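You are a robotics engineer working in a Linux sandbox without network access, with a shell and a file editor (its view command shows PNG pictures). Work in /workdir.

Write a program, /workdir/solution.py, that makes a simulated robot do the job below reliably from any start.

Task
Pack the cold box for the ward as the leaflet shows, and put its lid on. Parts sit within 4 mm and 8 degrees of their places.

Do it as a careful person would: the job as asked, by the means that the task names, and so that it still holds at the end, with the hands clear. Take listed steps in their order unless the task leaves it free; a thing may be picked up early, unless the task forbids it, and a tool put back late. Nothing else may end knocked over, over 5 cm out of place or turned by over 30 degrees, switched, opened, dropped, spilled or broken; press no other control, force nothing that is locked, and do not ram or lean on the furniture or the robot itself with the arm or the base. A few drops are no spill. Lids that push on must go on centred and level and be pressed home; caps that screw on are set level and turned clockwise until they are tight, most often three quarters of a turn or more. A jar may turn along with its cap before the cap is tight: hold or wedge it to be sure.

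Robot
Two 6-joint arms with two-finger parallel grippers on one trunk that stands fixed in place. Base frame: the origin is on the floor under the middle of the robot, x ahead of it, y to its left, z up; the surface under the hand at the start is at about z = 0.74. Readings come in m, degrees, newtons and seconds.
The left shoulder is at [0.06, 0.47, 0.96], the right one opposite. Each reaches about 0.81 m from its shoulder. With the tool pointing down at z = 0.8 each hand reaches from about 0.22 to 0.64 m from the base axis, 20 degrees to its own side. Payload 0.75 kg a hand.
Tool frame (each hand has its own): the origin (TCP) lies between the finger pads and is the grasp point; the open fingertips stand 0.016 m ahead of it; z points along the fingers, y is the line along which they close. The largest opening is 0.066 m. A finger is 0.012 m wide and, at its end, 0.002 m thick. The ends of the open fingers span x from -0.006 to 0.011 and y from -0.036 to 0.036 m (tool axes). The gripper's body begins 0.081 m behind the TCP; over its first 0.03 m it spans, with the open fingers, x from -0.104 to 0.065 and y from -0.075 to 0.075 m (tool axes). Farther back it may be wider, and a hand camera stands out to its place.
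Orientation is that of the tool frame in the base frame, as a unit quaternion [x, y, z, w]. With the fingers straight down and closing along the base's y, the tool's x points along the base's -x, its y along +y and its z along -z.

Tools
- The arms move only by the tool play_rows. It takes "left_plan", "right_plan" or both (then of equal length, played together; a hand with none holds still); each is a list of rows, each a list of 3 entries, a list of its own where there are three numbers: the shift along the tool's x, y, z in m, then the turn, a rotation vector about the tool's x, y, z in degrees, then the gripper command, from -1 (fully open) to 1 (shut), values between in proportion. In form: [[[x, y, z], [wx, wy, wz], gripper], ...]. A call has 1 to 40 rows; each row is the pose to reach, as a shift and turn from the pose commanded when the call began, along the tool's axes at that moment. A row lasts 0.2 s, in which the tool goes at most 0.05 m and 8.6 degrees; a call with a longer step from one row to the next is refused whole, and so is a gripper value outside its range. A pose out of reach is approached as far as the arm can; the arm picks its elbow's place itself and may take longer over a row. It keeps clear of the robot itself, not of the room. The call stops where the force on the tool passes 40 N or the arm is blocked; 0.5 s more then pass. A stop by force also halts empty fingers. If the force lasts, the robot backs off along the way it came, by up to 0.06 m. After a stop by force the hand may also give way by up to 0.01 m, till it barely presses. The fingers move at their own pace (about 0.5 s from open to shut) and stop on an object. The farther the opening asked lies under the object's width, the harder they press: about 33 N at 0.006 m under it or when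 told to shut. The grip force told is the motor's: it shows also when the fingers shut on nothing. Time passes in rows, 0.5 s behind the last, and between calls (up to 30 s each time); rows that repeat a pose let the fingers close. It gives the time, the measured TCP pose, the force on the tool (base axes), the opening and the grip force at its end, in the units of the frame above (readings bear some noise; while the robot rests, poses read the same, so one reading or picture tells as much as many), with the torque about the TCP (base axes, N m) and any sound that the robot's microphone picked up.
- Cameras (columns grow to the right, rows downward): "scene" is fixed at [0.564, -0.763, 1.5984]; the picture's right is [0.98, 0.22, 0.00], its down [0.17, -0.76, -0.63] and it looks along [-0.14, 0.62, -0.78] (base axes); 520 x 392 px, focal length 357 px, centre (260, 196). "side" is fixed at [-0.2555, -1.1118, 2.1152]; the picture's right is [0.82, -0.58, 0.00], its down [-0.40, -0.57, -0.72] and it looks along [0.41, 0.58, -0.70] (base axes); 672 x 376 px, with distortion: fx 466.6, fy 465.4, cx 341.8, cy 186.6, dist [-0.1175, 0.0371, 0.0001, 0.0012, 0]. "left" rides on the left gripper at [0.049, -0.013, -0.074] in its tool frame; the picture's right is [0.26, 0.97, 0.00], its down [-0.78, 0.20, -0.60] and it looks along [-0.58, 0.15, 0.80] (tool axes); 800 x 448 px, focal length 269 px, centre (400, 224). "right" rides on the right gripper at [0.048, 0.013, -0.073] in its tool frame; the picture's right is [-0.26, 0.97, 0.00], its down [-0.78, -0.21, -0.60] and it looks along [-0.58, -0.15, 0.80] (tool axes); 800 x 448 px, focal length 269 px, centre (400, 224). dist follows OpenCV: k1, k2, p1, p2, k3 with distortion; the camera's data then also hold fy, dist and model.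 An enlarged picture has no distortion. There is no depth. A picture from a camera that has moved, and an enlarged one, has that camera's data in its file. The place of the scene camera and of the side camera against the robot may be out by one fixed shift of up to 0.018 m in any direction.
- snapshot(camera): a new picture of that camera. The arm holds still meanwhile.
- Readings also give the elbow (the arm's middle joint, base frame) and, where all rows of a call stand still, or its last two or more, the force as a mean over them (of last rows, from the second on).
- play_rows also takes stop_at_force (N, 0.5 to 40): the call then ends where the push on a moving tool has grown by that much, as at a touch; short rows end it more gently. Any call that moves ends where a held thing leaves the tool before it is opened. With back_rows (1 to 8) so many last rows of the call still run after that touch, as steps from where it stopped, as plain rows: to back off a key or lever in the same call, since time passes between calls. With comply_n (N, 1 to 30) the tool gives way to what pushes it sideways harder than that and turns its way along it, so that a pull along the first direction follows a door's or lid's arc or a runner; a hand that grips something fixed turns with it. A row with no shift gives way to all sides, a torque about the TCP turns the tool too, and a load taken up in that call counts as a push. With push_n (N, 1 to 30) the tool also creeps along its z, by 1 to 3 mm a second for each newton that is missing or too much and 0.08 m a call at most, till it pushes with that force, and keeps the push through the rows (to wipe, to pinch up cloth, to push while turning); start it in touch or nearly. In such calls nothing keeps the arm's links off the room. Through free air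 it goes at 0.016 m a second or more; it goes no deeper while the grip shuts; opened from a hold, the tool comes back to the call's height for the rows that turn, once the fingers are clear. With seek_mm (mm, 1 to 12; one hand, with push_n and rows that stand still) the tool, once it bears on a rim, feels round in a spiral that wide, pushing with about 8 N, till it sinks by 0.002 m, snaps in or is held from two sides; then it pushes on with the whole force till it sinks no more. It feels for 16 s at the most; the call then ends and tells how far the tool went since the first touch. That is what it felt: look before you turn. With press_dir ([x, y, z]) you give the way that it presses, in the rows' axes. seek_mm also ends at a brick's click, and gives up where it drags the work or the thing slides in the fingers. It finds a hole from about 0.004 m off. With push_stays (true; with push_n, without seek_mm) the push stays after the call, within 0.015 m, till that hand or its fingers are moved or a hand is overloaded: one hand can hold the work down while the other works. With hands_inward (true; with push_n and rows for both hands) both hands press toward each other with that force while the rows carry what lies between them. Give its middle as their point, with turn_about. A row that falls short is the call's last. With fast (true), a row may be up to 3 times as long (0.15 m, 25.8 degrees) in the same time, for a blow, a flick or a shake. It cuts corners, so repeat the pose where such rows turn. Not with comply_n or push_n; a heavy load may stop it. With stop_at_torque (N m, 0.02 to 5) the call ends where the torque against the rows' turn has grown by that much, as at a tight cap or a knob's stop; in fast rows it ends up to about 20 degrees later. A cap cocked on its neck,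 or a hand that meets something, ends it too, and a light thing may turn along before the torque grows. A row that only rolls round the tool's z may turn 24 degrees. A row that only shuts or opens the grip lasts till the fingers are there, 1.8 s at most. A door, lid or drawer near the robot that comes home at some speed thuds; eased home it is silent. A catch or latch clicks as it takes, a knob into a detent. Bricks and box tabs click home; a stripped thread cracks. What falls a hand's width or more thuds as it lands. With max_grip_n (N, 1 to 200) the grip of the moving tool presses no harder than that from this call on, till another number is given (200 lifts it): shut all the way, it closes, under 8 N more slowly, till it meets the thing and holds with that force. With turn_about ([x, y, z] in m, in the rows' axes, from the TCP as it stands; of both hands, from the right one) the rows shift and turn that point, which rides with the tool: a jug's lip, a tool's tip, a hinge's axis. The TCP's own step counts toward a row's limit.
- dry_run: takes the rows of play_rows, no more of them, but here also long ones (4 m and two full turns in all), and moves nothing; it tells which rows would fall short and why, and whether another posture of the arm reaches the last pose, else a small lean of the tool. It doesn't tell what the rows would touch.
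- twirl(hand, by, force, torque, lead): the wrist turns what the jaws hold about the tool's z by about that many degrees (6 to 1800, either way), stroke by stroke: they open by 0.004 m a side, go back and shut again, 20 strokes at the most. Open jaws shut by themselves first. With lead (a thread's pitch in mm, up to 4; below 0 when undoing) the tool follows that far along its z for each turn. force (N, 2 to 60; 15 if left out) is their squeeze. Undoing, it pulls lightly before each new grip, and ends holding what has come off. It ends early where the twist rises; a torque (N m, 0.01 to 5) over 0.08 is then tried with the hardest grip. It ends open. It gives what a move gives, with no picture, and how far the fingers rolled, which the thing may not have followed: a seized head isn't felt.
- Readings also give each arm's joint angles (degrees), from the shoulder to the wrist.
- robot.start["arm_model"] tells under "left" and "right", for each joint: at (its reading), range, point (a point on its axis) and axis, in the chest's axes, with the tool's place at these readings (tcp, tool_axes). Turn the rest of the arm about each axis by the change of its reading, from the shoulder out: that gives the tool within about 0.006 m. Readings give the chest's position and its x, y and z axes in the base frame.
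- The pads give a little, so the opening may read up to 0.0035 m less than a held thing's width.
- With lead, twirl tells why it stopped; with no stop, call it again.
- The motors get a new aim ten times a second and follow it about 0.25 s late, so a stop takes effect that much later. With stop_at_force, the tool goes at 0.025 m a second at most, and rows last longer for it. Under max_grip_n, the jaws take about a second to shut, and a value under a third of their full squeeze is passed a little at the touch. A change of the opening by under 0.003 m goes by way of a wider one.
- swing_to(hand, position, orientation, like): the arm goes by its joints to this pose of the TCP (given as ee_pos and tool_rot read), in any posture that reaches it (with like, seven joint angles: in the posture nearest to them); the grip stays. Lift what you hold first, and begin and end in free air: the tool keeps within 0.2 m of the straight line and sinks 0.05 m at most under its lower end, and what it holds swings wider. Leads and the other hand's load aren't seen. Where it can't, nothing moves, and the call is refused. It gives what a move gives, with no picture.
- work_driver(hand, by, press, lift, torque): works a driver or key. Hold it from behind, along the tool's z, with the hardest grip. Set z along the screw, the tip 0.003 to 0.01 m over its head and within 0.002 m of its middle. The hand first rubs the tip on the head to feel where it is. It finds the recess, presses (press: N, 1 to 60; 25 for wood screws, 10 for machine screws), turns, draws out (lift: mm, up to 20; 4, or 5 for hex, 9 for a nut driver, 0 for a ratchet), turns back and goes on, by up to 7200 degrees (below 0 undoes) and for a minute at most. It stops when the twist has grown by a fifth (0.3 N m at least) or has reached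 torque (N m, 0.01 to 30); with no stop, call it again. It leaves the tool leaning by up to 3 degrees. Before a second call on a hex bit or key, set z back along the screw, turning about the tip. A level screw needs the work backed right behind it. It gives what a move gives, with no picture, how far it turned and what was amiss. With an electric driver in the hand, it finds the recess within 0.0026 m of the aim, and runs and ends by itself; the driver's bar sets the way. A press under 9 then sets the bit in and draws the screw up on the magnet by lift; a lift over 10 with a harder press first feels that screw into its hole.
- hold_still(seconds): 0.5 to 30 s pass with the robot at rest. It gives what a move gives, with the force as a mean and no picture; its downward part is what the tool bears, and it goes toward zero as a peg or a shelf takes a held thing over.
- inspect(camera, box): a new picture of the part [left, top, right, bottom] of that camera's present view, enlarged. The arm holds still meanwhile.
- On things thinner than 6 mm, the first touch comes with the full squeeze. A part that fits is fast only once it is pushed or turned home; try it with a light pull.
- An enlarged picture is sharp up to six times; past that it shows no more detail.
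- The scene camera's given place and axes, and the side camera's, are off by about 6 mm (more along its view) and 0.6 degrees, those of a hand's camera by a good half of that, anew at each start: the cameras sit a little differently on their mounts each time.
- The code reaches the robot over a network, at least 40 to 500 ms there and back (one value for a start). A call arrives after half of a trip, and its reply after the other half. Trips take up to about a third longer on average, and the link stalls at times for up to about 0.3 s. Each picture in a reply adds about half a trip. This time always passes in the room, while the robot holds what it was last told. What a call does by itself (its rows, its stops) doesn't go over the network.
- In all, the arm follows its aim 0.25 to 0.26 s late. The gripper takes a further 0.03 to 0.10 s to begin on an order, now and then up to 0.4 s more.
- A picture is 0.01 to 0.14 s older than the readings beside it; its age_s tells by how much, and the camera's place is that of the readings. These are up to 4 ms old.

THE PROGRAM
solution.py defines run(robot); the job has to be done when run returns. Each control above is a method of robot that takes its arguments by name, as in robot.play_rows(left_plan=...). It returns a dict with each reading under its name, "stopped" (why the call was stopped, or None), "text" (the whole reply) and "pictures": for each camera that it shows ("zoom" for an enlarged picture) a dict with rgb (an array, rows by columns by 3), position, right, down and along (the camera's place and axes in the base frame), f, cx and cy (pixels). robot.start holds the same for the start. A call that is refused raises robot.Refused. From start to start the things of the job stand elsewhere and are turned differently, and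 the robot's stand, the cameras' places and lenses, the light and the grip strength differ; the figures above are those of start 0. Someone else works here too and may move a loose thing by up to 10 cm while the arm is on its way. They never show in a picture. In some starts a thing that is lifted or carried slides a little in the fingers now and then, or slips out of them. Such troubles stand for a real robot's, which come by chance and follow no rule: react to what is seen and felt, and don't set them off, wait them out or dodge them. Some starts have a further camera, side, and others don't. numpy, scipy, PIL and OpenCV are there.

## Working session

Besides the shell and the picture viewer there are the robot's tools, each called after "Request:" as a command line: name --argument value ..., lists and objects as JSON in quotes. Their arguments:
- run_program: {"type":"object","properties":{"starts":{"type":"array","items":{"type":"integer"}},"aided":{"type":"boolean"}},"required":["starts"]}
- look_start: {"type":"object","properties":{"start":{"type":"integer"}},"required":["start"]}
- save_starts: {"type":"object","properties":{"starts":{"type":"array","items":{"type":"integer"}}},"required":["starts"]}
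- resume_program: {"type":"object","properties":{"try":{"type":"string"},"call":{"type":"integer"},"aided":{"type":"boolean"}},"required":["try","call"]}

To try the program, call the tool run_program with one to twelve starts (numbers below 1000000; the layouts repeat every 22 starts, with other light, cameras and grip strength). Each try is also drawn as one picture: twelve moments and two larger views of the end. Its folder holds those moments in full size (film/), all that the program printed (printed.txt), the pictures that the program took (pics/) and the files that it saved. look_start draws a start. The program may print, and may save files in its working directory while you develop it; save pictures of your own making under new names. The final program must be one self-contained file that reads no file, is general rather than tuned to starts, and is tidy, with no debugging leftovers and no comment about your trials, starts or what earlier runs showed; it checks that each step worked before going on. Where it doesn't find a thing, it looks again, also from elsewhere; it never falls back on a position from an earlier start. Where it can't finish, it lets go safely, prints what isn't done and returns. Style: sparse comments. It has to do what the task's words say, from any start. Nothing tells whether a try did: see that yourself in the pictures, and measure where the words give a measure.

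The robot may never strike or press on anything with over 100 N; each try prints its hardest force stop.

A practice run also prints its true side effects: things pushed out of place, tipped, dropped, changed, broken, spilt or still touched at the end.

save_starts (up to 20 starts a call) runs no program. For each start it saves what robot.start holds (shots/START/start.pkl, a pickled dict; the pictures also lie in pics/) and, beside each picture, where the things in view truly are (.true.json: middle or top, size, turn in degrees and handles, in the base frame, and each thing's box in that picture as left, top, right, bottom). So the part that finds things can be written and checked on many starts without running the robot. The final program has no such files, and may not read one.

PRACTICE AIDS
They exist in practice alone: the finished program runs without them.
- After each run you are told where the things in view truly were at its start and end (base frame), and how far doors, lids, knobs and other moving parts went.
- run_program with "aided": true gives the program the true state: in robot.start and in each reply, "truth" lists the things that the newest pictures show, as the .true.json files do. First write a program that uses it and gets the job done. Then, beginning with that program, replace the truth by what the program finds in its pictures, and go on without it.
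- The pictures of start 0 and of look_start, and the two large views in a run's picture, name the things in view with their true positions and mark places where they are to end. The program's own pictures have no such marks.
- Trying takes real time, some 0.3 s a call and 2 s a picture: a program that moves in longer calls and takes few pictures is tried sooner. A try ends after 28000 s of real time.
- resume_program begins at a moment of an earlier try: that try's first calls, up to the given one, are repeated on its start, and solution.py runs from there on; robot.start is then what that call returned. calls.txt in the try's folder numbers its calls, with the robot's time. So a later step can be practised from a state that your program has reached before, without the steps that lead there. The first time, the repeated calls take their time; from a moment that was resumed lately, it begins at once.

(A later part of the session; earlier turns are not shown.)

```bash
cd /workdir && cat src/f_plan.py
```

```text
# ---------------------------------------------------------------- planning

APPROACH, HOVER, CARRY = 0.06, RIM + 0.025, 0.04
SLACK, TIGHT, RELEASE = 0.024, 0.011, 0.009
REGRASP, BLOCKED = 3.0, 7.0
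RIM_POINTS = lattice(corners((-0.1, -0.07, 0), (0.1, 0.07, RIM + 0.003)), (11, 8, 2))[1::2]
RIM_POINTS = RIM_POINTS[(np.abs(RIM_POINTS[:, :2]) > (0.099, 0.069)).any(1)]
OUTLINE = lattice(corners((-0.102, -0.072, 0.012), (0.102, 0.072, 0.012)), (15, 11, 1))[:165]


def clearance(P, parts):
    """Least distance from each set of points to the parts, up to 0.04 m."""
    flat = P.reshape(-1, 3)
    d = np.full(len(flat), 0.04)
    for part in parts:
        near = np.flatnonzero(((flat - part.centre) ** 2).sum(1) < (np.hypot(part.kind.radius, part.kind.height / 2) + 0.04) ** 2)
        d[near] = np.minimum(d[near], distance(xf(inv(part.T), flat[near]), part.kind.slabs))
    return d.reshape(P.shape[:-1]).min(-1)


def crowding(paths, openings, parts, margin, ground=TABLE, least=0.0015):
    """Cost of the nearness of the hand to the parts and the table, for arrays of poses that it passes."""
    c = np.zeros(openings.shape)
    for opening in np.unique(openings):
        some, P = openings == opening, hand_points(opening)
        W = [xf(G[some], P) for G in paths]
        c[some] = np.min([clearance(w, parts) for w in W] + [W[0][:, P[:, 2] < -0.02, 2].min(1) - ground - 0.004], 0)
    return np.where(c < least, np.inf, (2 * np.maximum(1 - c / margin, 0)) ** 2)


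def posture(arm, G, rise):
    """Cost of holding something at these tool poses and above them."""
    return arm.strain(G) + 0.5 * arm.strain(raised(G, rise)) + ((180 - tilt_of(G)) / 35) ** 2


def grasp_poses(kind, T):
    """Tool poses for a part, lifted where the fingertips would meet the ground, and what that costs."""
    G = T @ kind.grasps
    tips = xf(G, TIPS)[..., 2].min(-1) - np.abs(G[..., 2, 1]) * (kind.widths[:, None] + SLACK) / 2
    lift = np.maximum(xf(T, kind.points)[:, 2].min() + 0.002 - tips, 0)
    return raised(G, lift), np.where(np.abs(G[..., 2, 1]) < 0.35, kind.effort + (lift / 0.005) ** 2, np.inf)


def nearing(G, widths, parts):
    """Cost of bringing the hand to these grasps, opened wide and opened only a little."""
    paths = [backed(G, d) for d in (0, 0.02, 0.04, APPROACH)] + [raised(G, CARRY)]
    wide = crowding(paths, widths + SLACK, parts, 0.012)
    narrow, some = np.full(len(G), np.inf), wide > 4
    narrow[some] = 4 + crowding([P[some] for P in paths], widths[some] + TIGHT, parts, 0.012, least=0.0)
    return np.array([wide, narrow])


def table_costs(arm, kind, T, parts=None, only=True):
    """Cost of each grasp for taking a part from this pose or leaving it there; without parts, a quick guess."""
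    G, cost = grasp_poses(kind, T)
    ok = np.isfinite(cost) & only & (tilt_of(G) > 120)
    cost = np.where(ok, cost, np.inf)
    cost[ok] += posture(arm, G[ok], CARRY) + 0.3 * arm.strain(backed(G[ok], APPROACH))
    if parts is not None:
        ok = np.isfinite(cost)
        cost[ok] += nearing(G[ok], (kind.widths[:, None] + 0 * ok)[ok], parts).min(0)
    return cost


def folded(kind, cost):
    """Costs of grasps with the part turned the best of its equal ways."""
    return np.min([np.roll(cost, k * len(cost) // kind.turns, 0) for k in range(kind.turns)], 0)


class Seat:
    """A part's place in the box's frame. Each gate is a narrow entry on the way down to it:
    its height over the place, the sideways offset at which it is passed, and the error allowed there."""

    def __init__(self, kind, place, gates, neighbours, base=None):
        self.kind, self.place, self.gates, self.base, self.part = kind, place, gates, base, None
        self.rise = HOVER - place[2, 3]
        self.ease = np.where(np.abs(kind.pitches) < 46, kind.effort + (np.minimum(kind.pitches, 0) / 20) ** 2, np.inf)
        ok = np.isfinite(self.ease)
        parts = [Part(BOX, np.eye(4))] + [Part(s.kind, s.place) for s in neighbours]
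        self.ease[ok] += leaving(place @ kind.grasps[ok], (kind.widths[:, None] + 0 * ok)[ok] + RELEASE, parts)

    @property
    def T(self):
        """The place; one in the insert follows that most of the way, so that it is nudged to the middle."""
        if self.base is None or self.base.part is None:
            return self.place
        insert = self.base.part.in_box
        return at(*0.7 * xf(insert, (0, 0, FOAM))[:2], 0, 0.7 * yaw_of(insert)) @ self.place

    def costs(self, arm, box):
        cost, ok = self.ease.copy(), np.isfinite(self.ease)
        cost[ok] += posture(arm, box @ self.T @ self.kind.grasps[ok], self.rise)
        return folded(self.kind, cost)

    def error(self, T):
        """How far a pose in the box's frame is from the place, in m and degrees."""
        D, half = min(inv(self.T) @ T, inv(self.place) @ T, key=lambda D: norm(D[:2, 3])), 180 / self.kind.turns
        yaw = 0 if self.kind.turns > 2 else abs((yaw_of(D) + half) % (2 * half) - half)
        return norm((xf(D, self.kind.centre) - self.kind.centre) * [1, 1, 0.6]), max(tilt_of(D), yaw)


def leaving(G, openings, parts, ground=0.0, least=0.0015):
    """Cost of opening the hand this wide at these poses and lifting it."""
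    return crowding([raised(G, dz) for dz in (0, 0.01, 0.025)], openings, parts, 0.007, ground, least)


def seats_of_box():
    rim, ribs, level = RIM - FLOOR, RIBS - FLOOR, FLOOR + FOAM - SOCKET
    seats = [Seat(PACK, at(side * 0.078, 0, FLOOR), [(rim, -side * 0.004, 0.003), (ribs, 0, 0.002)], []) for side in (-1, 1)]
    insert = Seat(INSERT, at(0, 0, FLOOR), [(rim, 0, 0.0025), (ribs, 0, 0.0022)], seats)
    seats.append(insert)
    vials = [Seat(VIAL, at(*xy, level), [], []) for xy in HOLES]
    seats += [Seat(VIAL, v.place, [(SOCKET, 0, 0.0015)], seats + [u for u in vials if u is not v], insert) for v in vials]
    seats.append(Seat(LOGGER, at(*SLOT, level), [(SOCKET, 0, 0.0015)], seats, insert))
    return seats + [Seat(LID, at(0, 0, RIM - PLUG), [(PLUG, 0, 0.0028)], [])]


class Move:
    """Taking a part with one grasp and leaving it at a pose on the table, or with none, in its seat."""

    def __init__(self, arm, part, costs, target=None, sidestep=False):
        self.arm, self.part, self.target, self.sidestep, self.cost = arm, part, target, sidestep, costs.min()
        self.index = np.unravel_index(costs.argmin(), costs.shape)
        self.width = part.kind.widths[self.index[0]]


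def drag_path(A, B, sidestep, n=10):
    """Poses of the box on its way: first towards the robot or first sideways, and round at the end."""
    turn, way, t = wrap(yaw_of(B) - yaw_of(A)), (B - A)[:3, 3], np.linspace(0, 1, n)
    shares = [t * t, 1 - (1 - t) ** 3, 0 * t] if sidestep else [t * (2 - t), t ** 3, 0 * t]
    return shifted(A @ rot("z", turn * t ** 3), way * np.transpose(shares))


def clearing(parts, fixed=()):
    """Cost of moving parts out of the way."""
    return sum(np.inf if p in fixed else 1.5 + 25 * p.kind.radius for p in parts)


class Planner:
    def __init__(self, scene):
        self.scene, self.arms, self.seats = scene, scene.arms, seats_of_box()
        self.box_goal, self.reserved, self.barred = None, [], []

    def free(self, kind):
        return [s for s in self.seats if s.kind is kind and s.part is None]

    def seat_costs(self, arm, kind):
        box = self.scene.box.T if self.box_goal is None else self.box_goal
        return np.min([s.costs(arm, box) for s in self.free(kind)], 0)

    def loose(self, *without):
        return [p for p in self.scene.standing([self.scene.box, *without]) if p.seat is None]

    def picks(self, part, without=()):
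        others = self.scene.standing([part, *without])
        return [(a, part, table_costs(a, part.kind, part.T, others) + part.misses) for a in self.arms]

    def choose(self, kind):
        """The best next move that brings a part of this kind to its seat, or nearer to it, or frees it."""
        picks = sorted((pick for p in self.loose() if p.kind is kind for pick in self.picks(p)), key=lambda x: x[2].min())
        if picks[0][2].min() > BLOCKED:
            for part in dict.fromkeys(p for _, p, _ in picks):
                if (move := self.freeing(part, picks[0][2].min())) is not None:
                    return move
        moves = [Move(a, p, c + self.seat_costs(a, kind)) for a, p, c in picks]
        if min(m.cost for m in moves) > REGRASP + 2 and any(np.isfinite(self.seat_costs(a, kind)).any() for a in self.arms):
            moves += self.stagings(*picks[0])
        return min(moves, key=lambda m: m.cost)

    def freeing(self, part, limit=np.inf):
        """A move that takes away a neighbour which keeps the hands from a part, if that is worth it."""
        near = sorted(self.loose(part), key=lambda p: norm(p.centre - part.centre) - p.kind.radius)[:3]
        groups = [g for n in (1, 2, 3) for g in itertools.combinations(near, n)]
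        costs = {g: min(c.min() for _, _, c in self.picks(part, g)) + clearing(g) + REGRASP for g in groups}
        for other in dict.fromkeys(p for g in sorted(groups, key=costs.get) if costs[g] < limit for p in g):
            if (move := self.aside(other, [Part(INSERT, at(*part.centre[:2], TABLE))])) is not None:
                return move

    def best_seat(self, arm):
        """The free seat that suits a held part as it sits in the hand, and the part's turn in it."""
        kind, best = arm.held.kind, (np.inf, None, None)
        turns = np.linspace(0, 360, 72 if kind.turns > 2 else kind.turns, endpoint=False)
        for seat in self.free(kind):
            G = self.scene.box.T @ seat.T @ rot("z", turns) @ inv(arm.hold)
            openings = np.full(len(G), arm.opening + 0.003 + RELEASE)
            cost = leaving(G, openings, self.scene.standing(), TABLE, -0.002) + posture(arm, G, seat.rise)
            best = min(best, (cost.min(), seat, rot("z", turns[cost.argmin()])), key=lambda x: x[0])
        return best[1:]

    def widest(self, arm):
        """How far the hand may open where it is."""
        openings = np.minimum(arm.opening + 0.003 + RELEASE + np.array([0.021, 0.012, 0.005, 0]), 0.066)
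        return openings[leaving(np.array([arm.tool] * 4), openings, self.scene.standing(), TABLE - 0.01, -1).argmin()]

    def aside(self, part, reserved, box_goal=None):
        """A move that takes a part away from the reserved ground."""
        self.reserved, self.box_goal = reserved, box_goal
        moves = [m for pick in self.picks(part) for m in self.stagings(*pick) if np.isfinite(m.cost)]
        self.reserved, self.box_goal = [], None
        return min(moves, key=lambda m: m.cost, default=None)

    def free_spots(self, part, rest, tight):
        """Some points on the bare table, each with the yaws at which a part has room there; the lid may lap over a board."""
        room, others = self.scene.room(0), self.scene.standing([part]) + self.reserved + self.barred
        P, yaws, margin = CELLS[10:42:3, 26:115:4].reshape(-1, 3), np.arange(0, 360, 30), 0.018 if tight else 0.035
        for p in P[np.argsort(np.sin(np.arange(len(P)) * 12.9))]:
            W = xf(pose(p) @ rot("z", yaws) @ rest, part.kind.skin)
            ok = W[..., 0].min(1) > 0.22 if tight and part.kind is LID else room(W).min(1) > 0.63 * margin
            ok &= np.abs(W[..., 1]).max(1) < 0.5
            if ok.any() and (clear := clearance(W[ok], others) > margin).any():
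                yield p, yaws[ok][clear]

    def resting_place(self, arm):
        """A free place on the table for the held part, as it sits in the hand; one that has swung may come down on an edge."""
        part, best = arm.held, (np.inf, None)
        for (extra, rest), tight in itertools.product(enumerate(part.kind.rests), (False, True)):
            spots = [] if tight and best[1] is not None else itertools.islice(self.free_spots(part, rest, tight), 60)
            for (p, yaws), lean in itertools.product(spots, (0, -18, 18)):
                T = pose(p) @ rot("z", yaws) @ rest @ inv(arm.hold) @ rot("y", lean) @ arm.hold
                T = raised(T, TABLE - xf(T, part.kind.points)[..., 2].min(-1))
                G = T @ inv(arm.hold)
                cost = posture(arm, G, CARRY) + 6 * extra + abs(lean) / 6
                if cost.min() < best[0]:
                    cost += leaving(G, np.full(len(G), arm.opening + SLACK), self.scene.standing(), TABLE)
                    best = min(best, (cost.min(), T[cost.argmin()]), key=lambda x: x[0])
        return best[1]

    def stagings(self, arm, part, pick):
        """Moves that leave a part on the table, where it is easier to take it on to its seat."""
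        kind, others = part.kind, self.scene.standing([part]) + self.reserved
        if not np.isfinite(pick.min()):
            return []
        stand = np.where(np.abs(kind.pitches) < 53, 2 * REGRASP + (kind.pitches / 35) ** 2, np.inf)
        onward = {a: np.minimum(self.seat_costs(a, kind), stand) for a in self.arms}

        def move(T, parts, after):
            cost = pick + table_costs(arm, kind, T, parts, pick < pick.min() + 6)
            rest = after(T, parts) if np.isfinite(cost.min()) else 0
            return Move(arm, part, cost + rest + REGRASP + 2 * norm(T[:3, 3] - part.T[:3, 3]), T)

        def after(T, parts):
            return min((table_costs(a, kind, T, parts, c < np.inf) + c).min() for a, c in onward.items())

        for tight, rest in itertools.product((False, True), kind.rests):
            moves, period = [], 360 // (kind.turns if rest is kind.rests[0] else 1)
            for p, yaws in itertools.islice(self.free_spots(part, rest, tight), 45):
                known = functools.cache(lambda yaw: after(at(*p, yaw) @ rest, None))
                moves += [move(at(*p, yaw) @ rest, None, lambda *_: known(yaw % period)) for yaw in yaws]
            moves = [move(m.target, others, after) for m in sorted(moves, key=lambda m: m.cost)[:12]]
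            if any(np.isfinite(m.cost) for m in moves):
                return moves
        return []

    def work(self, T, picks):
        """Cost of packing what is left with the box at this pose."""
        total = 0.0
        for seat in (s for s in self.seats if s.part is None):
            costs = {a: seat.costs(a, T) for a in self.arms}
            direct = [(picks[p][a] + costs[a]).min() - min(c.min() for c in picks[p].values())
                      for a in self.arms for p in picks if p.kind is seat.kind and np.isfinite(picks[p][a].min())]
            total += min(direct + [REGRASP + c.min() for c in costs.values()] + [50])
        return min(total, 70)

    def hemmed_in(self, T, picks, limit):
        """Parts that are hard to take with the box at this pose, or a little short of it."""
        walls = [Part(BOX, shifted(T, lag * unit((self.scene.box.T - T)[:3, 3]))) for lag in (0, 0.018)]
        near = [p for p in picks if distance(xf(inv(T), [p.centre]), BOX.slabs)[0] < 0.14 and not self.scene.holds(p)]
        return [p for p in near if min(table_costs(a, p.kind, p.T, walls).min() for a in self.arms)
                > min(c.min() for c in picks[p].values()) + limit]

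    def drag_way(self, goal, fixed, ground):
        """The better way for the box to a goal: its cost, the parts that have to go, and whether it sidesteps."""
        ways = [(np.inf, [], False)]
        for sidestep in (False, True):
            swept = xf(drag_path(self.scene.box.T, goal, sidestep), OUTLINE)
            room, far = ground(swept).min(1), swept[..., 0].max(1)
            if room.min() >= min(0.005, room[0]) and far.max() <= max(0.7, far[0]) and ways[-1][0] > 0:
                gaps = [(p, clearance(swept, [p])) for p in self.loose() if not self.scene.holds(p)]
                in_way = [p for p, c in gaps if (c < np.minimum(np.linspace(0.016, 0.025, len(c)), c[0] - 0.002)).any()]
                tight = room[-1] < 0.025 or room.min() < min(0.015, room[0])
                ways.append((clearing(in_way, fixed) + 10 * tight + sidestep, in_way, sidestep))
        return min(ways, key=lambda way: way[0])

    def box_plan(self, fixed=()):
        """Where to drag the box so that both hands work well in it: (move, parts in the way), or None to leave it."""
        box, ground = self.scene.box, self.scene.room(-1e-9)
        picks = {p: {a: table_costs(a, p.kind, p.T) for a in self.arms} for p in self.loose()}
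        holds = self.picks(box)
        stands = itertools.product(np.arange(0.3, 0.43, 0.03), np.arange(-0.16, 0.17, 0.04), range(-60, 61, 15))
        goals = [at(x, y, TABLE, yaw_of(box.T) + turn) for x, y, turn in stands]
        goals += [at(x, y, TABLE, yaw_of(box.T)) for x, y, _ in ring(0.05, 0, 12, *box.T[:2, 3])]
        best, least = None, self.work(box.T, picks) + 20 * len(self.hemmed_in(box.T, picks, 9)) - 1.5
        for goal in goals:
            cost, in_way, sidestep = self.drag_way(goal, fixed, ground)
            if cost > least:
                continue
            moves = [Move(a, box, c + 0.5 * table_costs(a, BOX, goal, only=c < np.inf), goal, sidestep) for a, _, c in holds]
            move = min(moves, key=lambda m: m.cost)
            cost += (gap(box.T, goal)[1] / 45) ** 2 + 0.3 * move.cost
            if cost < least and (cost := cost + self.work(goal, picks)) < least:
                hemmed = [p for p in self.hemmed_in(goal, picks, 5) if p not in in_way]
                if cost + clearing(hemmed, fixed) < least:
                    best, least = (move, in_way + hemmed), cost + clearing(hemmed, fixed)
        return best

    def margins(self, arm, Q):
        """How far the hand and its load keep from everything at these postures."""
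        P = hand_points(max(arm.opening, arm.aperture))
        if arm.held is not None:
            P = np.vstack([P, xf(arm.hold, arm.held.kind.skin)])
        W = xf(arm.true(Q), P)
        other = next(a for a in self.arms if a is not arm)
        parts = self.scene.standing() + ([] if other.held is None else [Part(other.held.kind, other.tool @ other.hold)])
        apart = norm(arm.body(Q)[:, :, None] - other.body(), axis=-1).min((1, 2)) - 0.075
        far_side = (0.72 + 0.5 * (W[..., 2] - TABLE) - W[..., 0]).min(1)
        return np.min([clearance(W, parts), W[..., 2].min(1) - TABLE - 0.01, apart, far_side,
                       W[..., 0].min(1), off_plate(arm.true(Q)) - 0.01], 0)

    def route(self, arm, goal):
        """Postures by which the arm gets to a goal posture clear of everything."""
        def above(q):
            Q = arm.solve(raised(np.array([arm.true(q)] * 3), np.array([0.04, 0.09, 0.15])))[0]
            return [[]] + [[x] for x in Q[np.isfinite(strain(Q, 0))]]

        best, most = None, -np.inf
        options = sorted(itertools.product(enumerate(above(arm.q)), enumerate(above(goal))), key=lambda x: x[0][0] + x[1][0])
        detour = above(arm.q)[-1] + [arm.home] + above(goal)[-1] + [goal]
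        for stations in [a + b + [goal] for (_, a), (_, b) in options] + [detour]:
            Q = np.array([arm.q] + stations)
            Q = np.vstack([np.linspace(a, b, 3 + int(np.abs(b - a) @ [0.6, 0.6, 0.5, 0.2, 0.25, 0.1])) for a, b in zip(Q, Q[1:])])
            c, p = self.margins(arm, Q), arm.true(Q)[:, :3, 3]
            need = np.min([0.03 + 0 * c] + [c[k] - 0.003 + 0.15 * norm(p - p[k], axis=1) for k in (0, -1)], 0)
            if (c - need).min() >= 0:
                return stations
            if (c - need).min() > most:
                best, most = stations, (c - need).min()
        return best

    def vantage(self, arm, T):
        """A posture at or near a tool pose from which the camera sees the box's rim past the held part."""
        steps = np.vstack([(0, 0, 0)] + [ring(r, z, 12) for r in (0.05, 0.1, 0.15) for z in (0.01, 0.06)])
        poses = np.array([shifted(T @ rot("y", tilt), d) for tilt in (0, -12, 12) for d in steps])
        cost = 0.3 * arm.strain(poses) + [np.divide(gap(T, U), (0.1, 20)).sum() for U in poses]
        Q, rim, best = arm.solve(poses)[0], xf(self.scene.box.T, RIM_POINTS), (np.inf, None)
        for k in np.argsort(cost):
            if cost[k] < best[0] and (k == 0 or self.margins(arm, Q[k:k + 1])[0] > 0.018):
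                blind = max(1 - arm.preview(Q[k]).sees(rim).mean() / 0.45, 0)
                best = min(best, (cost[k] + 5 * blind, Q[k]), key=lambda x: x[0])
        return best[1]

    def viewpoint(self, arms, points, span, shun=(), without=(), slant=0, flaw=None):
        """An arm and a posture from which its camera sees the points well, from about this far; flaw rates a view."""
        flaw = flaw or (lambda view: 8 * (1 - view.sees(points).mean()))
        target, solids, best = points.mean(0), self.scene.solids(without, -0.002), (np.inf, None, None)
        turns = (rot("z", np.arange(0.0, 360, 15))[:, None] @ DOWN @ rot("y", -np.arange(-25.0, 51, 15))).reshape(-1, 4, 4)
        for arm in arms:
            solids_now = solids + next(a for a in self.arms if a is not arm).solids()
            aims = xf(arm.mount, span * unit(np.array([(u, -0.3, 1.0) for u in (-0.4, 0.0, 0.4)])))
            T = np.vstack([shifted(turns, target - turns[:, :3, :3] @ aim) for aim in aims])
            Q, short = arm.solve(T)
            cost = strain(Q, np.maximum(short - 0.06, 0)) + 20 * short + np.abs(Q - arm.q).max(1) / 150
            sight = unit((T @ arm.mount)[:, :3, 3] - target)
            cost += ((np.degrees(np.arccos(sight[:, 2])) - slant) / 30) ** 2 + sum(3 * (sight @ s > 0.9) for s in shun)
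            order = [k for k in np.argsort(cost)[:60] if np.isfinite(cost[k])]
            for k, margin in zip(order, self.margins(arm, Q[order]) if order else []):
                if margin > 0.03 and cost[k] < best[0]:
                    best = min(best, (cost[k] + flaw(arm.preview(Q[k], solids_now)), arm, Q[k]), key=lambda x: x[0])
        return best[1:]
```

```bash
cd /workdir && cat src/e_scene.py
```

```text
# ---------------------------------------------------------------- what stands where

INSERT_PLAY = np.array([0.0025, 0.002])
CELL = 0.01
CELLS = np.stack(np.meshgrid(np.arange(0.15, 0.8, CELL), np.arange(-0.7, 0.7, CELL), [TABLE], indexing="ij"), -1)[:, :, 0]


def average(poses, weights):
    w = np.divide(weights, np.sum(weights))
    return pose(w @ np.array(poses)[:, :3, 3], Rotation.from_matrix(np.array(poses)[:, :3, :3]).mean(w).as_matrix())


class Scene:
    def __init__(self, arms):
        self.arms, self.parts, self.box = arms, [], None
        self.calibration = Calibration(arms)
        self.bare, self.box_info = np.zeros(CELLS.shape[:2]), 0

    def of(self, kind):
        return [p for p in self.parts if p.kind is kind]

    def standing(self, without=()):
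        return [p for p in self.parts if p not in without and all(p is not a.held for a in self.arms)]

    def holds(self, part):
        """Whether a part is within the box's walls."""
        return (np.abs(xf(inv(self.box.T), part.centre)[:2]) < (0.1, 0.07)).all()

    def solids(self, without=(), grow=0.0):
        return [S for p in self.standing(without) for S in p.solids(grow)]

    def find_box(self, views):
        found = [(v, F) for v in views for F in spot(v, BOX, level=TABLE, tilt=6)]
        groups = [[(v, G) for v, G in found if gap(F.T, G.T)[0] < 0.08] for _, F in found]
        group = max(groups, key=lambda g: sum(F.count * F.share for _, F in g), default=[])
        if len(group) < 2:
            return
        self.calibration.box_moved()
        for view, F in sorted(group, key=lambda x: -x[1].count):
            self.calibration.add(view, F)
        for view in views:
            view.arm.place(view)
            F = fit([view], BOX, self.calibration.box, spread(0.02, 0.02, 3, 3), doubt=0.025)
            if F.good(0.6, 90):
                self.calibration.add(view, F)
        for view in views:
            view.arm.place(view)
        self.box = Part(BOX, self.calibration.box)
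        self.parts = [self.box] + [p for p in self.parts if p.kind is not BOX]

    def label_side(self, views):
        """Positive where the box's label is on its -y side, negative where on the other."""
        P = np.array([(x, -0.076, z) for x in np.linspace(-0.05, 0.05, 11) for z in np.linspace(0.037, 0.068, 5)])
        votes = 0.0
        for view in views:
            for side in (1, -1):
                W = xf(self.box.T, P * [1, side, 1])
                facing = unit(view.eye - W) @ self.box.T[:3, 1] * -side
                ok = view.sees(W, self.solids([self.box])) & (facing > 0.25)
                if ok.sum() > 15:
                    blue = sample(view.colour("blue"), view.project(W[ok])) > 0.3
                    votes += side * (facing[ok] * (1 - 2 * blue)).sum() / len(P)
        return votes

    def support(self, kind, T, views, others):
        """How well the pictures bear out a part at this pose, and the pose that they suggest."""
        score, poses, weights = 0.0, [], []
        for view in views:
            if view.sees(xf(T, [kind.centre]), others)[0] or kind.radius > 0.05 and view.inside(xf(T, kind.centre)):
                F = fit([view], kind, T, spread(0.01, 0.003, 2.5, 6), others, 0.009)
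                score += F.count * (1 - 0.5 / max(F.share, 0.25))
                if F.good(0.5, 10):
                    poses.append(F.T)
                    weights.append(F.merit / view.depth(xf(T, kind.centre)) ** 2)
        return (score, average(poses, weights)) if poses else (0.0, T)

    def levels(self):
        """Heights other than the table's on which a dropped part may have come to rest."""
        packed = any(p.seat is not None for p in self.of(INSERT))
        tops = [p.T[2, 3] + FOAM for p in self.of(INSERT) + self.of(LID) if p.seat is None][:1]
        return [TABLE + FLOOR + FOAM * packed, TABLE + RIM - 0.004] + tops

    def search(self, kind, views, loads=(), fallen=False):
        """Adds the missing parts of a kind that the pictures show."""
        others, guesses = self.solids() + list(loads), []

        def possible(T):
            skin = xf(T, kind.skin)
            near = clearance(skin, self.standing())
            return near > -0.009 and (skin[:, 2].min() < TABLE + 0.02 or near < 0.008)

        levels = [TABLE + 0.003] + self.levels() * fallen
        found = [F for v in views for z in levels for F in spot(v, kind, others, z, fallen=fallen) if possible(F.T)]
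        for F in sorted(found, key=lambda F: -F.merit):
            if sum(gap(F.T, T)[0] < 0.012 and F.T[:3, 2] @ T[:3, 2] > 0.9 for T in guesses) < 2:
                guesses.append(F.T)
        for score, T in sorted((self.support(kind, T, views, others) for T in guesses), key=lambda x: -x[0]):
            part = Part(kind, T)
            apart = all(norm(part.centre - p.centre) > 0.028 for p in self.of(kind))
            if score > 4 + 200 * kind.radius and apart and len(self.of(kind)) < kind.count:
                self.parts.append(part)
                for view in views:
                    self.read_face(part, view)

    def put_box(self, T):
        self.box.T = T
        for part in self.parts:
            if part.seat is not None:
                part.T = T @ part.in_box

    def see_box(self, view, loads, doubt):
        """Refits the box, also if it has been moved, and learns from it."""
        box, others, last = self.box, self.solids([self.box]) + loads, self.box.seen
        if last is not None and last.arm is view.arm and np.abs(last.q - view.q).max() < 15:
            F = fit([view], BOX, box.T, spread(0.002, 0.002, 0.7, 0.7), others, 0.007)
            if F.good(0.8, 15) or F.total < 25:
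                return self.adopt_box(view, F, F.good(0.8, 15))
        old = BOX.levelled(box.T)
        old[2, 3] = TABLE
        info = spread(doubt, 0.3 * doubt, 70 * doubt, 200 * doubt)
        F = fit([view], BOX, old, info, others, doubt)
        if F.share < 0.7 and F.total > 60:
            fits = [fit([view], BOX, shifted(old, d), info, others, 0.025) for d in ring(0.025, 0, 6)]
            if not any(G.good(0.8, 80) for G in fits):
                fits += spot(view, BOX, loads, TABLE)
            F = best_of(fits + [F])
            F.T = F.T @ rot("z", 180 * (F.T[:3, 0] @ old[:3, 0] < 0))
        if gap(F.T, old)[0] < 0.012:
            self.adopt_box(view, F, F.good(0.7, 60) or F.good(0.85, 30))
        else:
            self.adopt_box(view, F, (F.good(0.7, 140) or F.good(0.8, 80)) and abs(F.T[2, 3] - TABLE) < 0.009)

    def adopt_box(self, view, F, good):
        if DEBUG: DEBUG("box", view.arm, view, F)
        self.box_info = F.info * good
        if good:
            if gap(F.T, self.box.T)[0] > 0.012:
                self.calibration.box_moved()
            relative = inv(view.T) @ F.T
            if F.count > 120:
                self.calibration.add(view, F)
                view.arm.place(view)
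            self.put_box(view.T @ relative)
            self.box.seen = view

    def blur(self, point):
        """How loosely the last picture fixed the box's place at a point, in m."""
        J = np.hstack([np.eye(3), np.cross(np.eye(3), point - xf(self.box.T, BOX.centre)).T])[:2]
        return np.sqrt(np.linalg.eigvalsh(J @ np.linalg.inv(self.box_info + spread(0.004, 0.002, 0.7, 0.7)) @ J.T).max())

    def see_insert(self, part, view, loads):
        """Refits the packed insert; what exceeds its play in the box is put down to the box."""
        flat = self.box.T @ at(*part.in_box[:2, 3], FLOOR, yaw_of(part.in_box))
        info, others = spread(0.002, 0.0012, 0.6, 1.5), self.solids([part]) + loads
        F = best_of(fit([view], PACKED_INSERT, T, info, others, 0.007) for T in (flat, self.box.T @ part.seat.place))
        if DEBUG: DEBUG("part", view.arm, view, F, part)
        if F.good(0.75, 40):
            seen = inv(self.box.T) @ F.T
            off = xf(seen, (0, 0, FOAM))[:2]
            within = np.clip(off, -INSERT_PLAY, INSERT_PLAY)
            part.in_box = at(*within, FLOOR, np.clip(yaw_of(seen), -2, 2))
            self.put_box(self.box.T @ at(*(off - within), 0))

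    def see_packed(self, part, view, loads):
        """Refits a part in its seat, without taking for granted that it sits well."""
        flat = self.box.T @ at(*part.in_box[:2, 3], part.seat.place[2, 3], yaw_of(part.in_box))
        F = fit([view], part.kind, flat, spread(0.004, 0.003, 3, 4), self.solids([part]) + loads, 0.007)
        if DEBUG: DEBUG("part", view.arm, view, F, part)
        if F.good(0.6, 14 + 400 * part.kind.radius):
            part.T, part.in_box, part.seen = F.T, inv(self.box.T) @ F.T, view
        return F.good(0.6, 14 + 400 * part.kind.radius)

    def shows_top(self, part, view):
        """Whether a picture has a small part's colour where its top should be."""
        if part.kind not in TOPS:
            return False
        colour, P = TOPS[part.kind]
        P = xf(part.T, P)
        P = P[view.sees(P, self.solids(grow=-0.001) + self.loads(view))]
        return len(P) > 7 and view.share(colour, P) > 0.75

    def see_part(self, part, view, loads):
        """Refits a loose part, also if it has been moved."""
        kind, others = part.kind, self.solids([part]) + loads
        rest, tilt = kind.levelled(part.T), 3 if kind.radius > 0.06 else 1.2
        if gap(rest, part.T)[1] > 9:
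            rest, tilt = part.T, 5
        F = fit([view], kind, part.T, spread(0.008, 0.004, tilt, 8), others, 0.011, rest)
        if DEBUG: DEBUG("part", view.arm, view, F, part)
        if F.good(0.52 if gap(F.T, part.T)[0] < 0.005 else 0.65, 12 + 300 * kind.radius):
            part.T, part.seen = F.T, view
            self.read_face(part, view)
        elif F.total > 25 and F.share < 0.4:
            self.parts.remove(part)
            self.search(kind, [view], loads)
            if len(self.of(kind)) < kind.count:
                self.parts.append(part)

    def read_face(self, part, view):
        """Turns a part's frame over if a picture has the logger's display, or a pack's long line of print, at its foot."""
        if part.kind not in FACES:
            return
        length, outward_face, marks = FACES[part.kind]
        T = turned_over(part.T, length)
        facing = unit(view.eye - part.centre) @ T[:3, :3] @ unit(outward_face)
        P = xf(T, marks + np.sign(facing) * outward_face)
        shown = view.sees(P.reshape(-1, 3), self.solids([part], 0.004)).reshape(P.shape[:3]).all((0, 2))
        if abs(facing) < 0.3 or shown.sum() < 2:
            return
        if part.kind is LOGGER:
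            wrong = view.share("grey", P[0], 0.2) > 0.5 and view.share("yellow", P[1]) > 0.75
        else:
            upper, lower = np.abs(np.diff(sample(view.rgb[..., 0], view.project(P[:, shown])), 2)).mean((1, 2))
            wrong = upper > 10 + 4 * lower and tilt_of(T) < 135
        if wrong:
            part.T = T

    def loads(self, view):
        """What the hands put between a camera and the scene."""
        solids = [S for a in self.arms if a.held for S in moved(a.tool @ a.hold, a.held.kind.solids, 0.004)]
        return solids + [S for a in self.arms if a is not view.arm for S in a.solids(0.01)]

    def update(self, view, doubt=0.012):
        """Brings the box and the parts near a camera up to date."""
        loads = self.loads(view)
        if norm(self.box.centre - view.eye) < 0.45:
            self.see_box(view, loads, doubt)
        for part in sorted(self.standing([self.box]), key=lambda p: norm(p.centre - view.eye)):
            if norm(part.centre - view.eye) < 0.3 and view.inside(part.centre):
                if part.seat is None:
                    self.see_part(part, view, loads)
                elif part.kind is INSERT:
                    self.see_insert(part, view, loads)
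        if len(self.standing()) == sum(kind.count for kind in KINDS):
            self.map_ground(view)

    def map_ground(self, view):
        """Gathers where the table is bare, and where the boards and its near edge are."""
        P = CELLS.reshape(-1, 3)
        ok = view.inside(P) & (norm(P - view.eye, axis=1) < 0.65)
        ok[ok] = view.sees(P[ok], self.solids(grow=0.008))
        if ok.any():
            rgb = sample(view.smooth, view.project(P[ok]))
            taken = (view.likeness(rgb, "board") > 0.15) | (P[ok, 0] < 0.25) & (rgb.max(1) < 0.45 * view.white[2])
            self.bare[ok.reshape(self.bare.shape)] += (1 - 2.5 * taken) / np.maximum(norm(P[ok] - view.eye, axis=1), 0.25) ** 2

    def room(self, least):
        """A function that tells how far points are from ground not known to be bare."""
        far = cv2.distanceTransform((self.bare > least).astype(np.uint8), cv2.DIST_L2, 5) * CELL

        def lookup(P):
            i = np.clip(np.rint((P - CELLS[0, 0])[..., :2] / CELL).astype(int), 0, np.subtract(far.shape, 1))
            return far[i[..., 0], i[..., 1]]
        return lookup
```

```bash
cd /workdir && cat src/a_geom.py src/b_vision.py
```

```text
"""Packs the cold box as its leaflet shows: cool packs, insert, vials, logger, lid."""
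import contextlib
import functools
import itertools

import cv2
import numpy as np
from scipy.spatial import ConvexHull
from scipy.spatial.transform import Rotation

TABLE = 0.74
UP = np.array([0.0, 0.0, 1.0])
norm = np.linalg.norm


# ---------------------------------------------------------------- geometry

def pose(p=(0, 0, 0), R=None):
    T = np.eye(4)
    T[:3, 3] = p
    if R is not None:
        T[:3, :3] = R
    return T


def rot(axis, deg):
    c, s = np.cos(np.radians(deg)), np.sin(np.radians(deg))
    i, j = {"x": (1, 2), "y": (2, 0), "z": (0, 1)}[axis]
    T = np.zeros(np.shape(deg) + (4, 4)) + np.eye(4)
    T[..., i, i] = T[..., j, j] = c
    T[..., j, i], T[..., i, j] = s, -s
    return T


def at(x, y, z, yaw=0.0):
    return pose((x, y, z)) @ rot("z", yaw)


def inv(T):
    return pose(-T[:3, :3].T @ T[:3, 3], T[:3, :3].T)


def xf(T, P):
    if T.ndim > 2:
        return np.asarray(P) @ T[..., :3, :3].swapaxes(-1, -2) + T[..., None, :3, 3]
    return np.asarray(P) @ T[:3, :3].T + T[:3, 3]


def expm(w):
    return cv2.Rodrigues(np.asarray(w, float))[0]


def logm(R):
    return Rotation.from_matrix(R).as_rotvec()


def shifted(T, d):
    T = T.copy()
    T[..., :3, 3] += d
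    return T


def raised(T, dz):
    return shifted(T, np.multiply.outer(dz, UP))


def backed(T, d):
    return shifted(T, -d * T[..., :3, 2])


def blend(A, B, t):
    return pose(A[:3, 3] + t * (B[:3, 3] - A[:3, 3]), expm(t * logm(B[:3, :3] @ A[:3, :3].T)) @ A[:3, :3])


def gap(A, B):
    """Distance in m and angle in degrees between two poses."""
    return norm(A[:3, 3] - B[:3, 3]), np.degrees(norm(logm(A[:3, :3] @ B[:3, :3].T)))


def yaw_of(T):
    return np.degrees(np.arctan2(T[1, 0] - T[0, 1], T[0, 0] + T[1, 1]))


def tilt_of(T):
    return np.degrees(np.arccos(np.clip(T[..., 2, 2], -1, 1)))


def wrap(deg):
    return (deg + 180) % 360 - 180


def unit(v):
    return v / np.maximum(norm(v, axis=-1, keepdims=True), 1e-12)


def turned(T, point, a, b):
    """A pose turned about one of its own points, so that its direction a comes to lie along b."""
    a = T[:3, :3] @ a
    R = expm(unit(np.cross(a, b)) * np.arccos(np.clip(a @ b, -1, 1))) @ T[:3, :3]
    return pose(xf(T, point) - R @ point, R)


def turned_over(T, length):
    """A part's frame with its ends exchanged and, if it lies, the same side up."""
    return T @ pose((0, 0, length)) @ rot("x" if abs(T[2, 0]) > abs(T[2, 1]) else "y", 180)


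def ring(r, z, n=40, x=0.0, y=0.0):
    a = np.arange(n) * 2 * np.pi / n
    return np.stack([x + r * np.cos(a), y + r * np.sin(a), np.full(n, z)], 1)


def rounded(hx, hy, r, z, x=0.0, y=0.0, n=5):
    out = []
    for k, (sx, sy) in enumerate([(1, 1), (-1, 1), (-1, -1), (1, -1)]):
        a = np.radians(90 * k + np.linspace(0, 90, n))
        out.append(np.stack([x + sx * (hx - r) + r * np.cos(a), y + sy * (hy - r) + r * np.sin(a), np.full(n, z)], 1))
    return np.vstack(out)


def subdivided(P, step=0.02):
    """A closed curve with further points on its long sides, and the side that each point lies on."""
    sides = np.roll(P, -1, 0) - P
    pieces = 1 + (norm(sides, axis=1) / step).astype(int)
    k = np.repeat(np.arange(len(P)), pieces)
    return P[k] + ((np.arange(len(k)) - (np.cumsum(pieces) - pieces)[k]) / pieces[k])[:, None] * sides[k], k


def corners(lo, hi):
    return np.array(list(itertools.product(*zip(lo, hi))), float)


def filleted(hx, hy, z0, z1, r, fillet):
    layers = []
    for a in np.radians([0, 30, 60, 90]):
        inset, rise = fillet * (1 - np.sin(a)), fillet * (1 - np.cos(a))
        layers += [rounded(hx - inset, hy - inset, max(r - inset, 1e-5), z) for z in (z0 + rise, z1 - rise)]
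    return np.vstack(layers)


def planes(P):
    """Half-spaces n.x + d <= 0 of the convex hull of the points."""
    return np.unique(ConvexHull(P).equations.round(6), axis=0)


def prism(hx, hy, z0, z1, r=0.0, x=0.0, y=0.0, n=5):
    return np.vstack([rounded(hx, hy, max(r, 1e-5), z, x, y, n) for z in (z0, z1)])


def drum(r, z0, z1):
    return np.vstack([ring(r, z0), ring(r, z1)])


def lattice(C, counts):
    """Points on the faces of a solid with eight corners."""
    t = np.stack(np.meshgrid(*[np.linspace(0, 1, n) for n in counts], indexing="ij"), -1).reshape(-1, 3)
    t = t[((t == 0) | (t == 1)).any(1)]
    return np.where(corners((0, 0, 0), (1, 1, 1)) > 0, t[:, None], 1 - t[:, None]).prod(2) @ C


def distance(P, slabs):
    """Signed distance from points to upright slabs (hx, hy, z0, z1, corner radius, x, y)."""
    hx, hy, z0, z1, r, x, y = slabs.T
    dx, dy = np.abs(P[:, :1] - x) - hx + r, np.abs(P[:, 1:2] - y) - hy + r
    dz = np.maximum(z0 - P[:, 2:], P[:, 2:] - z1)
    flat = np.hypot(np.maximum(dx, 0), np.maximum(dy, 0)) + np.minimum(np.maximum(dx, dy), 0) - r
    return (np.hypot(np.maximum(flat, 0), np.maximum(dz, 0)) + np.minimum(np.maximum(flat, dz), 0)).min(1)


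def moved(T, solids, grow=0.0):
    M = inv(T)
    return [S @ M - [0, 0, 0, grow] for S in solids]


def hidden(eye, P, solids, skip=0.0015):
    """Whether the sight line from the eye to each point passes through a solid."""
    out = np.zeros(len(P), bool)
    D = P - eye
    end = 1 - skip / norm(D, axis=1)
    for S in solids:
        a, b = S[:, :3] @ eye + S[:, 3], D @ S[:, :3].T
        t = -a / np.where(np.abs(b) < 1e-12, 1e-12, b)
        enter = np.maximum(np.where(b < 0, t, 0).max(1), 0)
        leave = np.minimum(np.where(b >= 0, t, 1).min(1), end)
        out |= enter < leave
    return out


# ---------------------------------------------------------------- pictures

# Each colour is a stretch in the plane of log(R/G) and log(B/G), with its width.
COLOURS = {
    "blue": ((-0.12, 0.29), (-0.62, 0.52), 0.065),
    "cyan": ((-0.30, 0.10), (-0.72, 0.22), 0.035),
    "board": ((-0.19, 0.15), (-0.33, 0.21), 0.035),
    "yellow": ((0.1, -0.48), (0.26, -2.2), 0.09),
    "pale yellow": ((0.075, -0.23), (0.12, -0.45), 0.05),
    "orange": ((0.27, -0.28), (0.67, -1.05), 0.11),
    "grey": ((-0.02, 0.02), (0.05, -0.04), 0.07),
}
BRIGHT = ("cyan", "yellow", "orange")
SHADES = {"foam": (0.0, 0.8), "dark": (0.0, 0.58), "black": (0.0, 0.42), "white": (0.55, 9.0)}


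def chroma(rgb):
    L = np.log(rgb + 6.0)
    return L[..., 0] - L[..., 1], L[..., 2] - L[..., 1]


def white_point(rgb):
    """Tint and brightness of the light grey surfaces in a picture."""
    x = rgb[::4, ::4].reshape(-1, 3).astype(np.float32)
    c = np.stack(chroma(x), 1)
    grey = (x.max(1) > 90) & (np.abs(c).max(1) < 0.25)
    ok = grey & (x.max(1) < 245)
    if ok.sum() < 50:
        return np.array([0.0, -0.05, 150.0])
    return np.append(np.median(c[ok], 0), max(np.median(x[ok, 1]), 0.78 * np.percentile(x[grey, 1], 85)))


class View:
    def __init__(self, pic, T=None, white=None, blockers=()):
        self.rgb = np.asarray(pic["rgb"], np.float32)
        self.f, self.c = pic["f"], np.array([pic["cx"], pic["cy"]]) - 0.5
        self.T = camera_pose(pic) if T is None else T
        self.white = white_point(self.rgb) if white is None else white
        self.blockers = list(blockers)
        self.size = np.array(self.rgb.shape[1::-1])
        self.smooth = cv2.GaussianBlur(self.rgb, (0, 0), 0.7)
        self.maps = {}

    @property
    def eye(self):
        return self.T[:3, 3]

    def project(self, P):
        Q = (np.asarray(P) - self.eye) @ self.T[:3, :3]
        return self.c + self.f * Q[..., :2] / np.maximum(Q[..., 2:], 1e-3)

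    def depth(self, P):
        return (np.asarray(P) - self.eye) @ self.T[:3, 2]

    def rays(self, uv):
        d = (np.asarray(uv, float) - self.c) / self.f
        return np.concatenate([d, np.ones_like(d[..., :1])], -1) @ self.T[:3, :3].T

    def on_plane(self, uv, z):
        d = self.rays(uv)
        return self.eye + d * (z - self.eye[2]) / np.minimum(d[..., 2:], -1e-3)

    def leverage(self, P, n, centre):
        """How far points move along normals in the picture as their part shifts and turns about a centre."""
        dz = -(n * (self.project(P) - self.c)).sum(1, keepdims=True)
        G = np.hstack([n * self.f, dz]) @ self.T[:3, :3].T / self.depth(P)[:, None]
        return np.hstack([G, np.cross(P - centre, G)])

    def inside(self, P, margin=3):
        uv = self.project(P)
        return (self.depth(P) > 0.02) & ((uv > margin) & (uv < self.size - 1 - margin)).all(-1)

    def sees(self, P, others=()):
        return self.inside(P) & ~hidden(self.eye, P, self.blockers + list(others))

    def likeness(self, rgb, name):
        """How much pixels look like one of the colours named, allowing for channels that are burnt out."""
        out = [self.nearness(rgb, n) for n in name.split("|")]
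        out += [self.nearness(rgb * (1 + np.clip(rgb - 225, 0, 25) / 80), n) for n in name.split("|") if n in BRIGHT]
        if name == "cyan":
            out.append(self.nearness(rgb, "glossy cyan") * (rgb[..., 2] > 225))
        return np.max(out, 0)

    def nearness(self, rgb, name):
        u, v = chroma(rgb)
        if name == "glossy cyan":
            u, v = u - self.white[0], v - self.white[1]
            return np.clip((-u - 1.6 * v - 0.035 - 2 / (rgb[..., 1] + 6)) / 0.06, 0, 1) * (v > -0.06) * (u < -0.08)
        a, b, width = COLOURS.get(name, COLOURS["grey"])
        u, v, du, dv = u - self.white[0] - a[0], v - self.white[1] - a[1], b[0] - a[0], b[1] - a[1]
        t = np.clip((u * du + v * dv) / (du * du + dv * dv), 0, 1)
        light = rgb.max(-1) / self.white[2]
        if name in SHADES:
            width = width + 3.0 / (rgb[..., 1] + 6)
        p = np.exp(-((u - t * du) ** 2 + (v - t * dv) ** 2) / (2 * width ** 2))
        lo, hi = SHADES.get(name, (0.2, 9.0))
        return p * np.clip((light - lo) / 0.1 + 1, 0, 1) * np.clip((hi - light) / 0.1, 0, 1)

    def colour(self, name):
        if name not in self.maps:
            self.maps[name] = self.likeness(self.smooth, name).astype(np.float32)
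        return self.maps[name]

    def share(self, name, P, least=0.3):
        """The share of the points at which the picture has this colour."""
        return (sample(self.colour(name), self.project(P)) > least).mean()


def camera_pose(pic):
    U, _, V = np.linalg.svd(np.stack([pic["right"], pic["down"], pic["along"]], 1))
    return pose(pic["position"], U @ V)


def sample(image, uv):
    uv = np.asarray(uv, np.float32)
    flat = uv.reshape(-1, uv.shape[-2], 2)
    out = cv2.remap(image, flat, None, cv2.INTER_LINEAR, borderMode=cv2.BORDER_REPLICATE)
    return out.reshape(uv.shape[:-1] + image.shape[2:])


# ---------------------------------------------------------------- fitting shapes to edges

class Edge:
    """The outline of a convex part, or a closed curve on a face (counter-clockwise about its normal)."""

    def __init__(self, points, inner, outer=None, normal=None, line=False, shade=0, extra=False, keep=None, glossy=False):
        self.points, self.inner, self.outer = np.asarray(points, float), inner, outer
        self.normal = None if normal is None else np.broadcast_to(np.asarray(normal, float), self.points.shape)
        self.line, self.shade, self.extra, self.keep, self.glossy = line, shade, extra, keep, glossy

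    def samples(self, view, T, spacing):
        """Points in the part's frame, their pixels and the outward normals in the picture."""
        order = np.arange(len(self.points))
        if self.normal is None:
            order = order[view.depth(xf(T, self.points)) > 0.005]
            if len(order) < 3:
                return np.zeros((0, 3)), np.zeros((0, 2)), np.zeros((0, 2))
            pixels = view.project(xf(T, self.points[order])).astype(np.float32)
            order = order[cv2.convexHull(pixels, returnPoints=False).ravel()[::-1]]
        A, source = subdivided(self.points[order])
        W, after = xf(T, A), np.roll(np.arange(len(A)), -1)
        uv, front = view.project(W), view.depth(W) > 0.005
        shown = np.clip(uv, 0, view.size)
        run = np.concatenate([[0], np.cumsum(norm(shown[after] - shown, axis=1) * (front & front[after]))])
        count = int(np.clip(run[-1] / spacing, 12, 220))
        s = (np.arange(count) + 0.5) * run[-1] / count
        k = np.clip(np.searchsorted(run, s) - 1, 0, len(A) - 1)
        P = A[k] + ((s - run[k]) / np.maximum(run[k + 1] - run[k], 1e-9))[:, None] * (A[after[k]] - A[k])
        d, sight = unit(uv[after[k]] - uv[k]), unit(xf(inv(T), view.eye) - P)
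        ok = front[k] & front[after[k]] & (self.keep is None or self.keep(P, sight))
        if self.normal is not None:
            ok &= (sight * self.normal[source[k]]).sum(1) > 0.15
        return P[ok], view.project(xf(T, P[ok])), np.stack([-d[ok, 1], d[ok, 0]], 1)


class Shape:
    def __init__(self, edges, solids, centre):
        self.edges, self.solids, self.centre = edges, solids, np.asarray(centre, float)


def find_steps(view, edge, uv, n, reach):
    """Offset along each normal at which the picture shows this edge, how clearly, and whether its colour spills over."""
    s = np.arange(-reach - 4, reach + 5.0)
    far = sample(view.smooth, uv[:, None] + np.arange(-reach - 4, reach + 15.0)[:, None] * n[:, None])
    C, spill = far[:, :len(s)], np.zeros(len(uv), bool)
    u, v = chroma(C)
    if edge.line:
        peak = cv2.GaussianBlur((C[..., 0] + C[..., 1]) / 2 - C[..., 2], (0, 0), 1.2, sigmaY=1e-3)[:, 3:-3]
        strength = np.maximum(peak[:, 1:-1], 0)
        score = np.clip(strength / 30, 0, 1) * np.clip((view.white[1] - v[:, 4:-4]) / 0.3, 0, 1)
    else:
        peak = norm(C[:, 4:-2] - C[:, 2:-4], axis=2)
        strength = peak[:, 1:-1]
        like = view.likeness(far if edge.glossy else C, edge.inner)
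        score = 1.0
        if edge.glossy:
            gain = np.cumsum(1.4 * like - 0.4, 1)
            ahead = np.max([gain[:, 6 + k:len(s) - 2 + k] for k in range(13)], 0) - gain[:, 6:len(s) - 2]
            score, spill, like = np.exp(-ahead / 1.5), like[:, reach + 7:reach + 10].mean(1) > 0.5, like[:, :len(s)]
        score = score * np.maximum(like[:, 2:-6], like[:, 1:-7])
        if edge.outer:
            score = score * view.likeness(C[:, 7:-1], edge.outer)
        elif not edge.shade:
            score = score * (1 - 0.9 * np.minimum(like[:, 8:], like[:, 6:-2]))
        if edge.shade:
            grey = C.mean(2)
            score = score * np.clip(edge.shade * (grey[:, 2:-6] - grey[:, 6:-2]) / (0.1 * grey[:, 4:-4] + 4), 0, 1)
        else:
            score = score * np.sqrt(np.clip(strength / (0.25 * C[:, 4:-4].mean(2) + 8), 0, 1))
        if edge.inner not in SHADES:
            strength = strength * np.hypot(u[:, 5:-3] - u[:, 3:-5], v[:, 5:-3] - v[:, 3:-5])
    a, b, c = peak[:, :-2], peak[:, 1:-1], peak[:, 2:]
    score = score * ((b >= a) & (b > c))
    rank = score * np.sqrt(strength) * np.exp(-0.5 * (s[4:-4] / (0.9 * reach)) ** 2)
    i, j = np.arange(len(uv)), rank.argmax(1)
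    a, b, c = a[i, j], b[i, j], c[i, j]
    return s[4 + j] + np.clip(0.5 * (a - c) / np.minimum(a - 2 * b + c, -1e-6), -1, 1), score[i, j], spill


def measure(view, shape, T, reach, others=(), spacing=4):
    """Visible edge points of a shape, where the picture shows them, their normals and weights."""
    solids = moved(T, shape.solids, -0.0017) + list(others)
    out = []
    for edge in shape.edges:
        P, uv, n = edge.samples(view, T, spacing)
        ok = view.sees(xf(T, P), solids)
        if ok.any():
            P, uv, n = P[ok], uv[ok], n[ok]
            offset, score, spill = find_steps(view, edge, uv, n, reach)
            if edge.glossy and edge.extra:
                score = score * (np.abs(unit(view.eye - xf(T, P)) @ T[:3, 0]) > 0.16)
            ok = (score > 0.2) | spill | (not edge.extra)
            out.append((P[ok], (uv + offset[:, None] * n)[ok], n[ok], 1.0 * (score[ok] > 0.2)))
    if not out:
        return np.zeros((0, 3)), np.zeros((0, 2)), np.zeros((0, 2)), np.zeros(0)
    return tuple(np.concatenate(x) for x in zip(*out))


def looseness(view, shape, T, others):
    """Variance of the place that a picture's edges would give a shape, summed over the axes."""
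    solids, H = moved(T, shape.solids, -0.0017) + others, spread(0.008, 0.005, 1.2, 2)
    for edge in (e for e in shape.edges if not e.extra):
        P, _, n = edge.samples(view, T, 8)
        ok = view.sees(xf(T, P), solids) & view.inside(xf(T, P), 10)
        J = view.leverage(xf(T, P[ok]), n[ok], xf(T, shape.centre))
        H += J.T @ J
    return np.trace(np.linalg.inv(H)[:3, :3])


class Fit:
    def __init__(self, T, count, total, info):
        self.T, self.count, self.total, self.info = T, count, total, info
        self.share = count / max(total, 1)
        self.merit = count * self.share ** 2

    def good(self, share=0.5, count=25):
        return self.share >= share and self.count >= count


def best_of(fits):
    return max(fits, key=lambda F: F.merit)


def spread(shift, height, tilt, yaw):
    """Information matrix of a pose that is known within so many m and degrees."""
    return np.diag(1 / np.array([shift, shift, height, *np.radians([tilt, tilt, yaw])]) ** 2)


def fit(views, shape, T, info, others=(), doubt=0.008, prior=None):
    """Pose of a shape that suits its edges in the views and a prior belief; T may be off by doubt."""
    prior = T if prior is None else prior
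    widest = max(doubt * v.f / max(v.depth(xf(T, shape.centre)), 0.05) for v in views)
    for reach in [r for r in (40, 27, 18, 12, 8) if r < 1.25 * widest] + [5, 3, 3]:
        found = [(v,) + measure(v, shape, T, reach, others) for v in views]
        for _ in range(4):
            centre = xf(T, shape.centre)
            e = np.concatenate([centre - xf(prior, shape.centre), logm(T[:3, :3] @ prior[:3, :3].T)])
            H, g, count, total = info.copy(), -info @ e, 0, 0
            for view, P, target, n, w in found:
                W = xf(T, P)
                r, J = (n * (target - view.project(W))).sum(1), view.leverage(W, n, centre)
                k = w / (1 + (r / (0.3 * reach)) ** 2) ** 2 / (0.5 * reach) ** 2
                H, g = H + (J.T * k) @ J, g + J.T @ (k * r)
                count, total = count + int(((np.abs(r) < 1.3) & (w > 0)).sum()), total + len(r)
            d = np.linalg.solve(H, g)
            R = expm(d[3:]) @ T[:3, :3]
            T = pose(centre + d[:3] - R @ shape.centre, R)
    return Fit(T, count, total, H - info)
```

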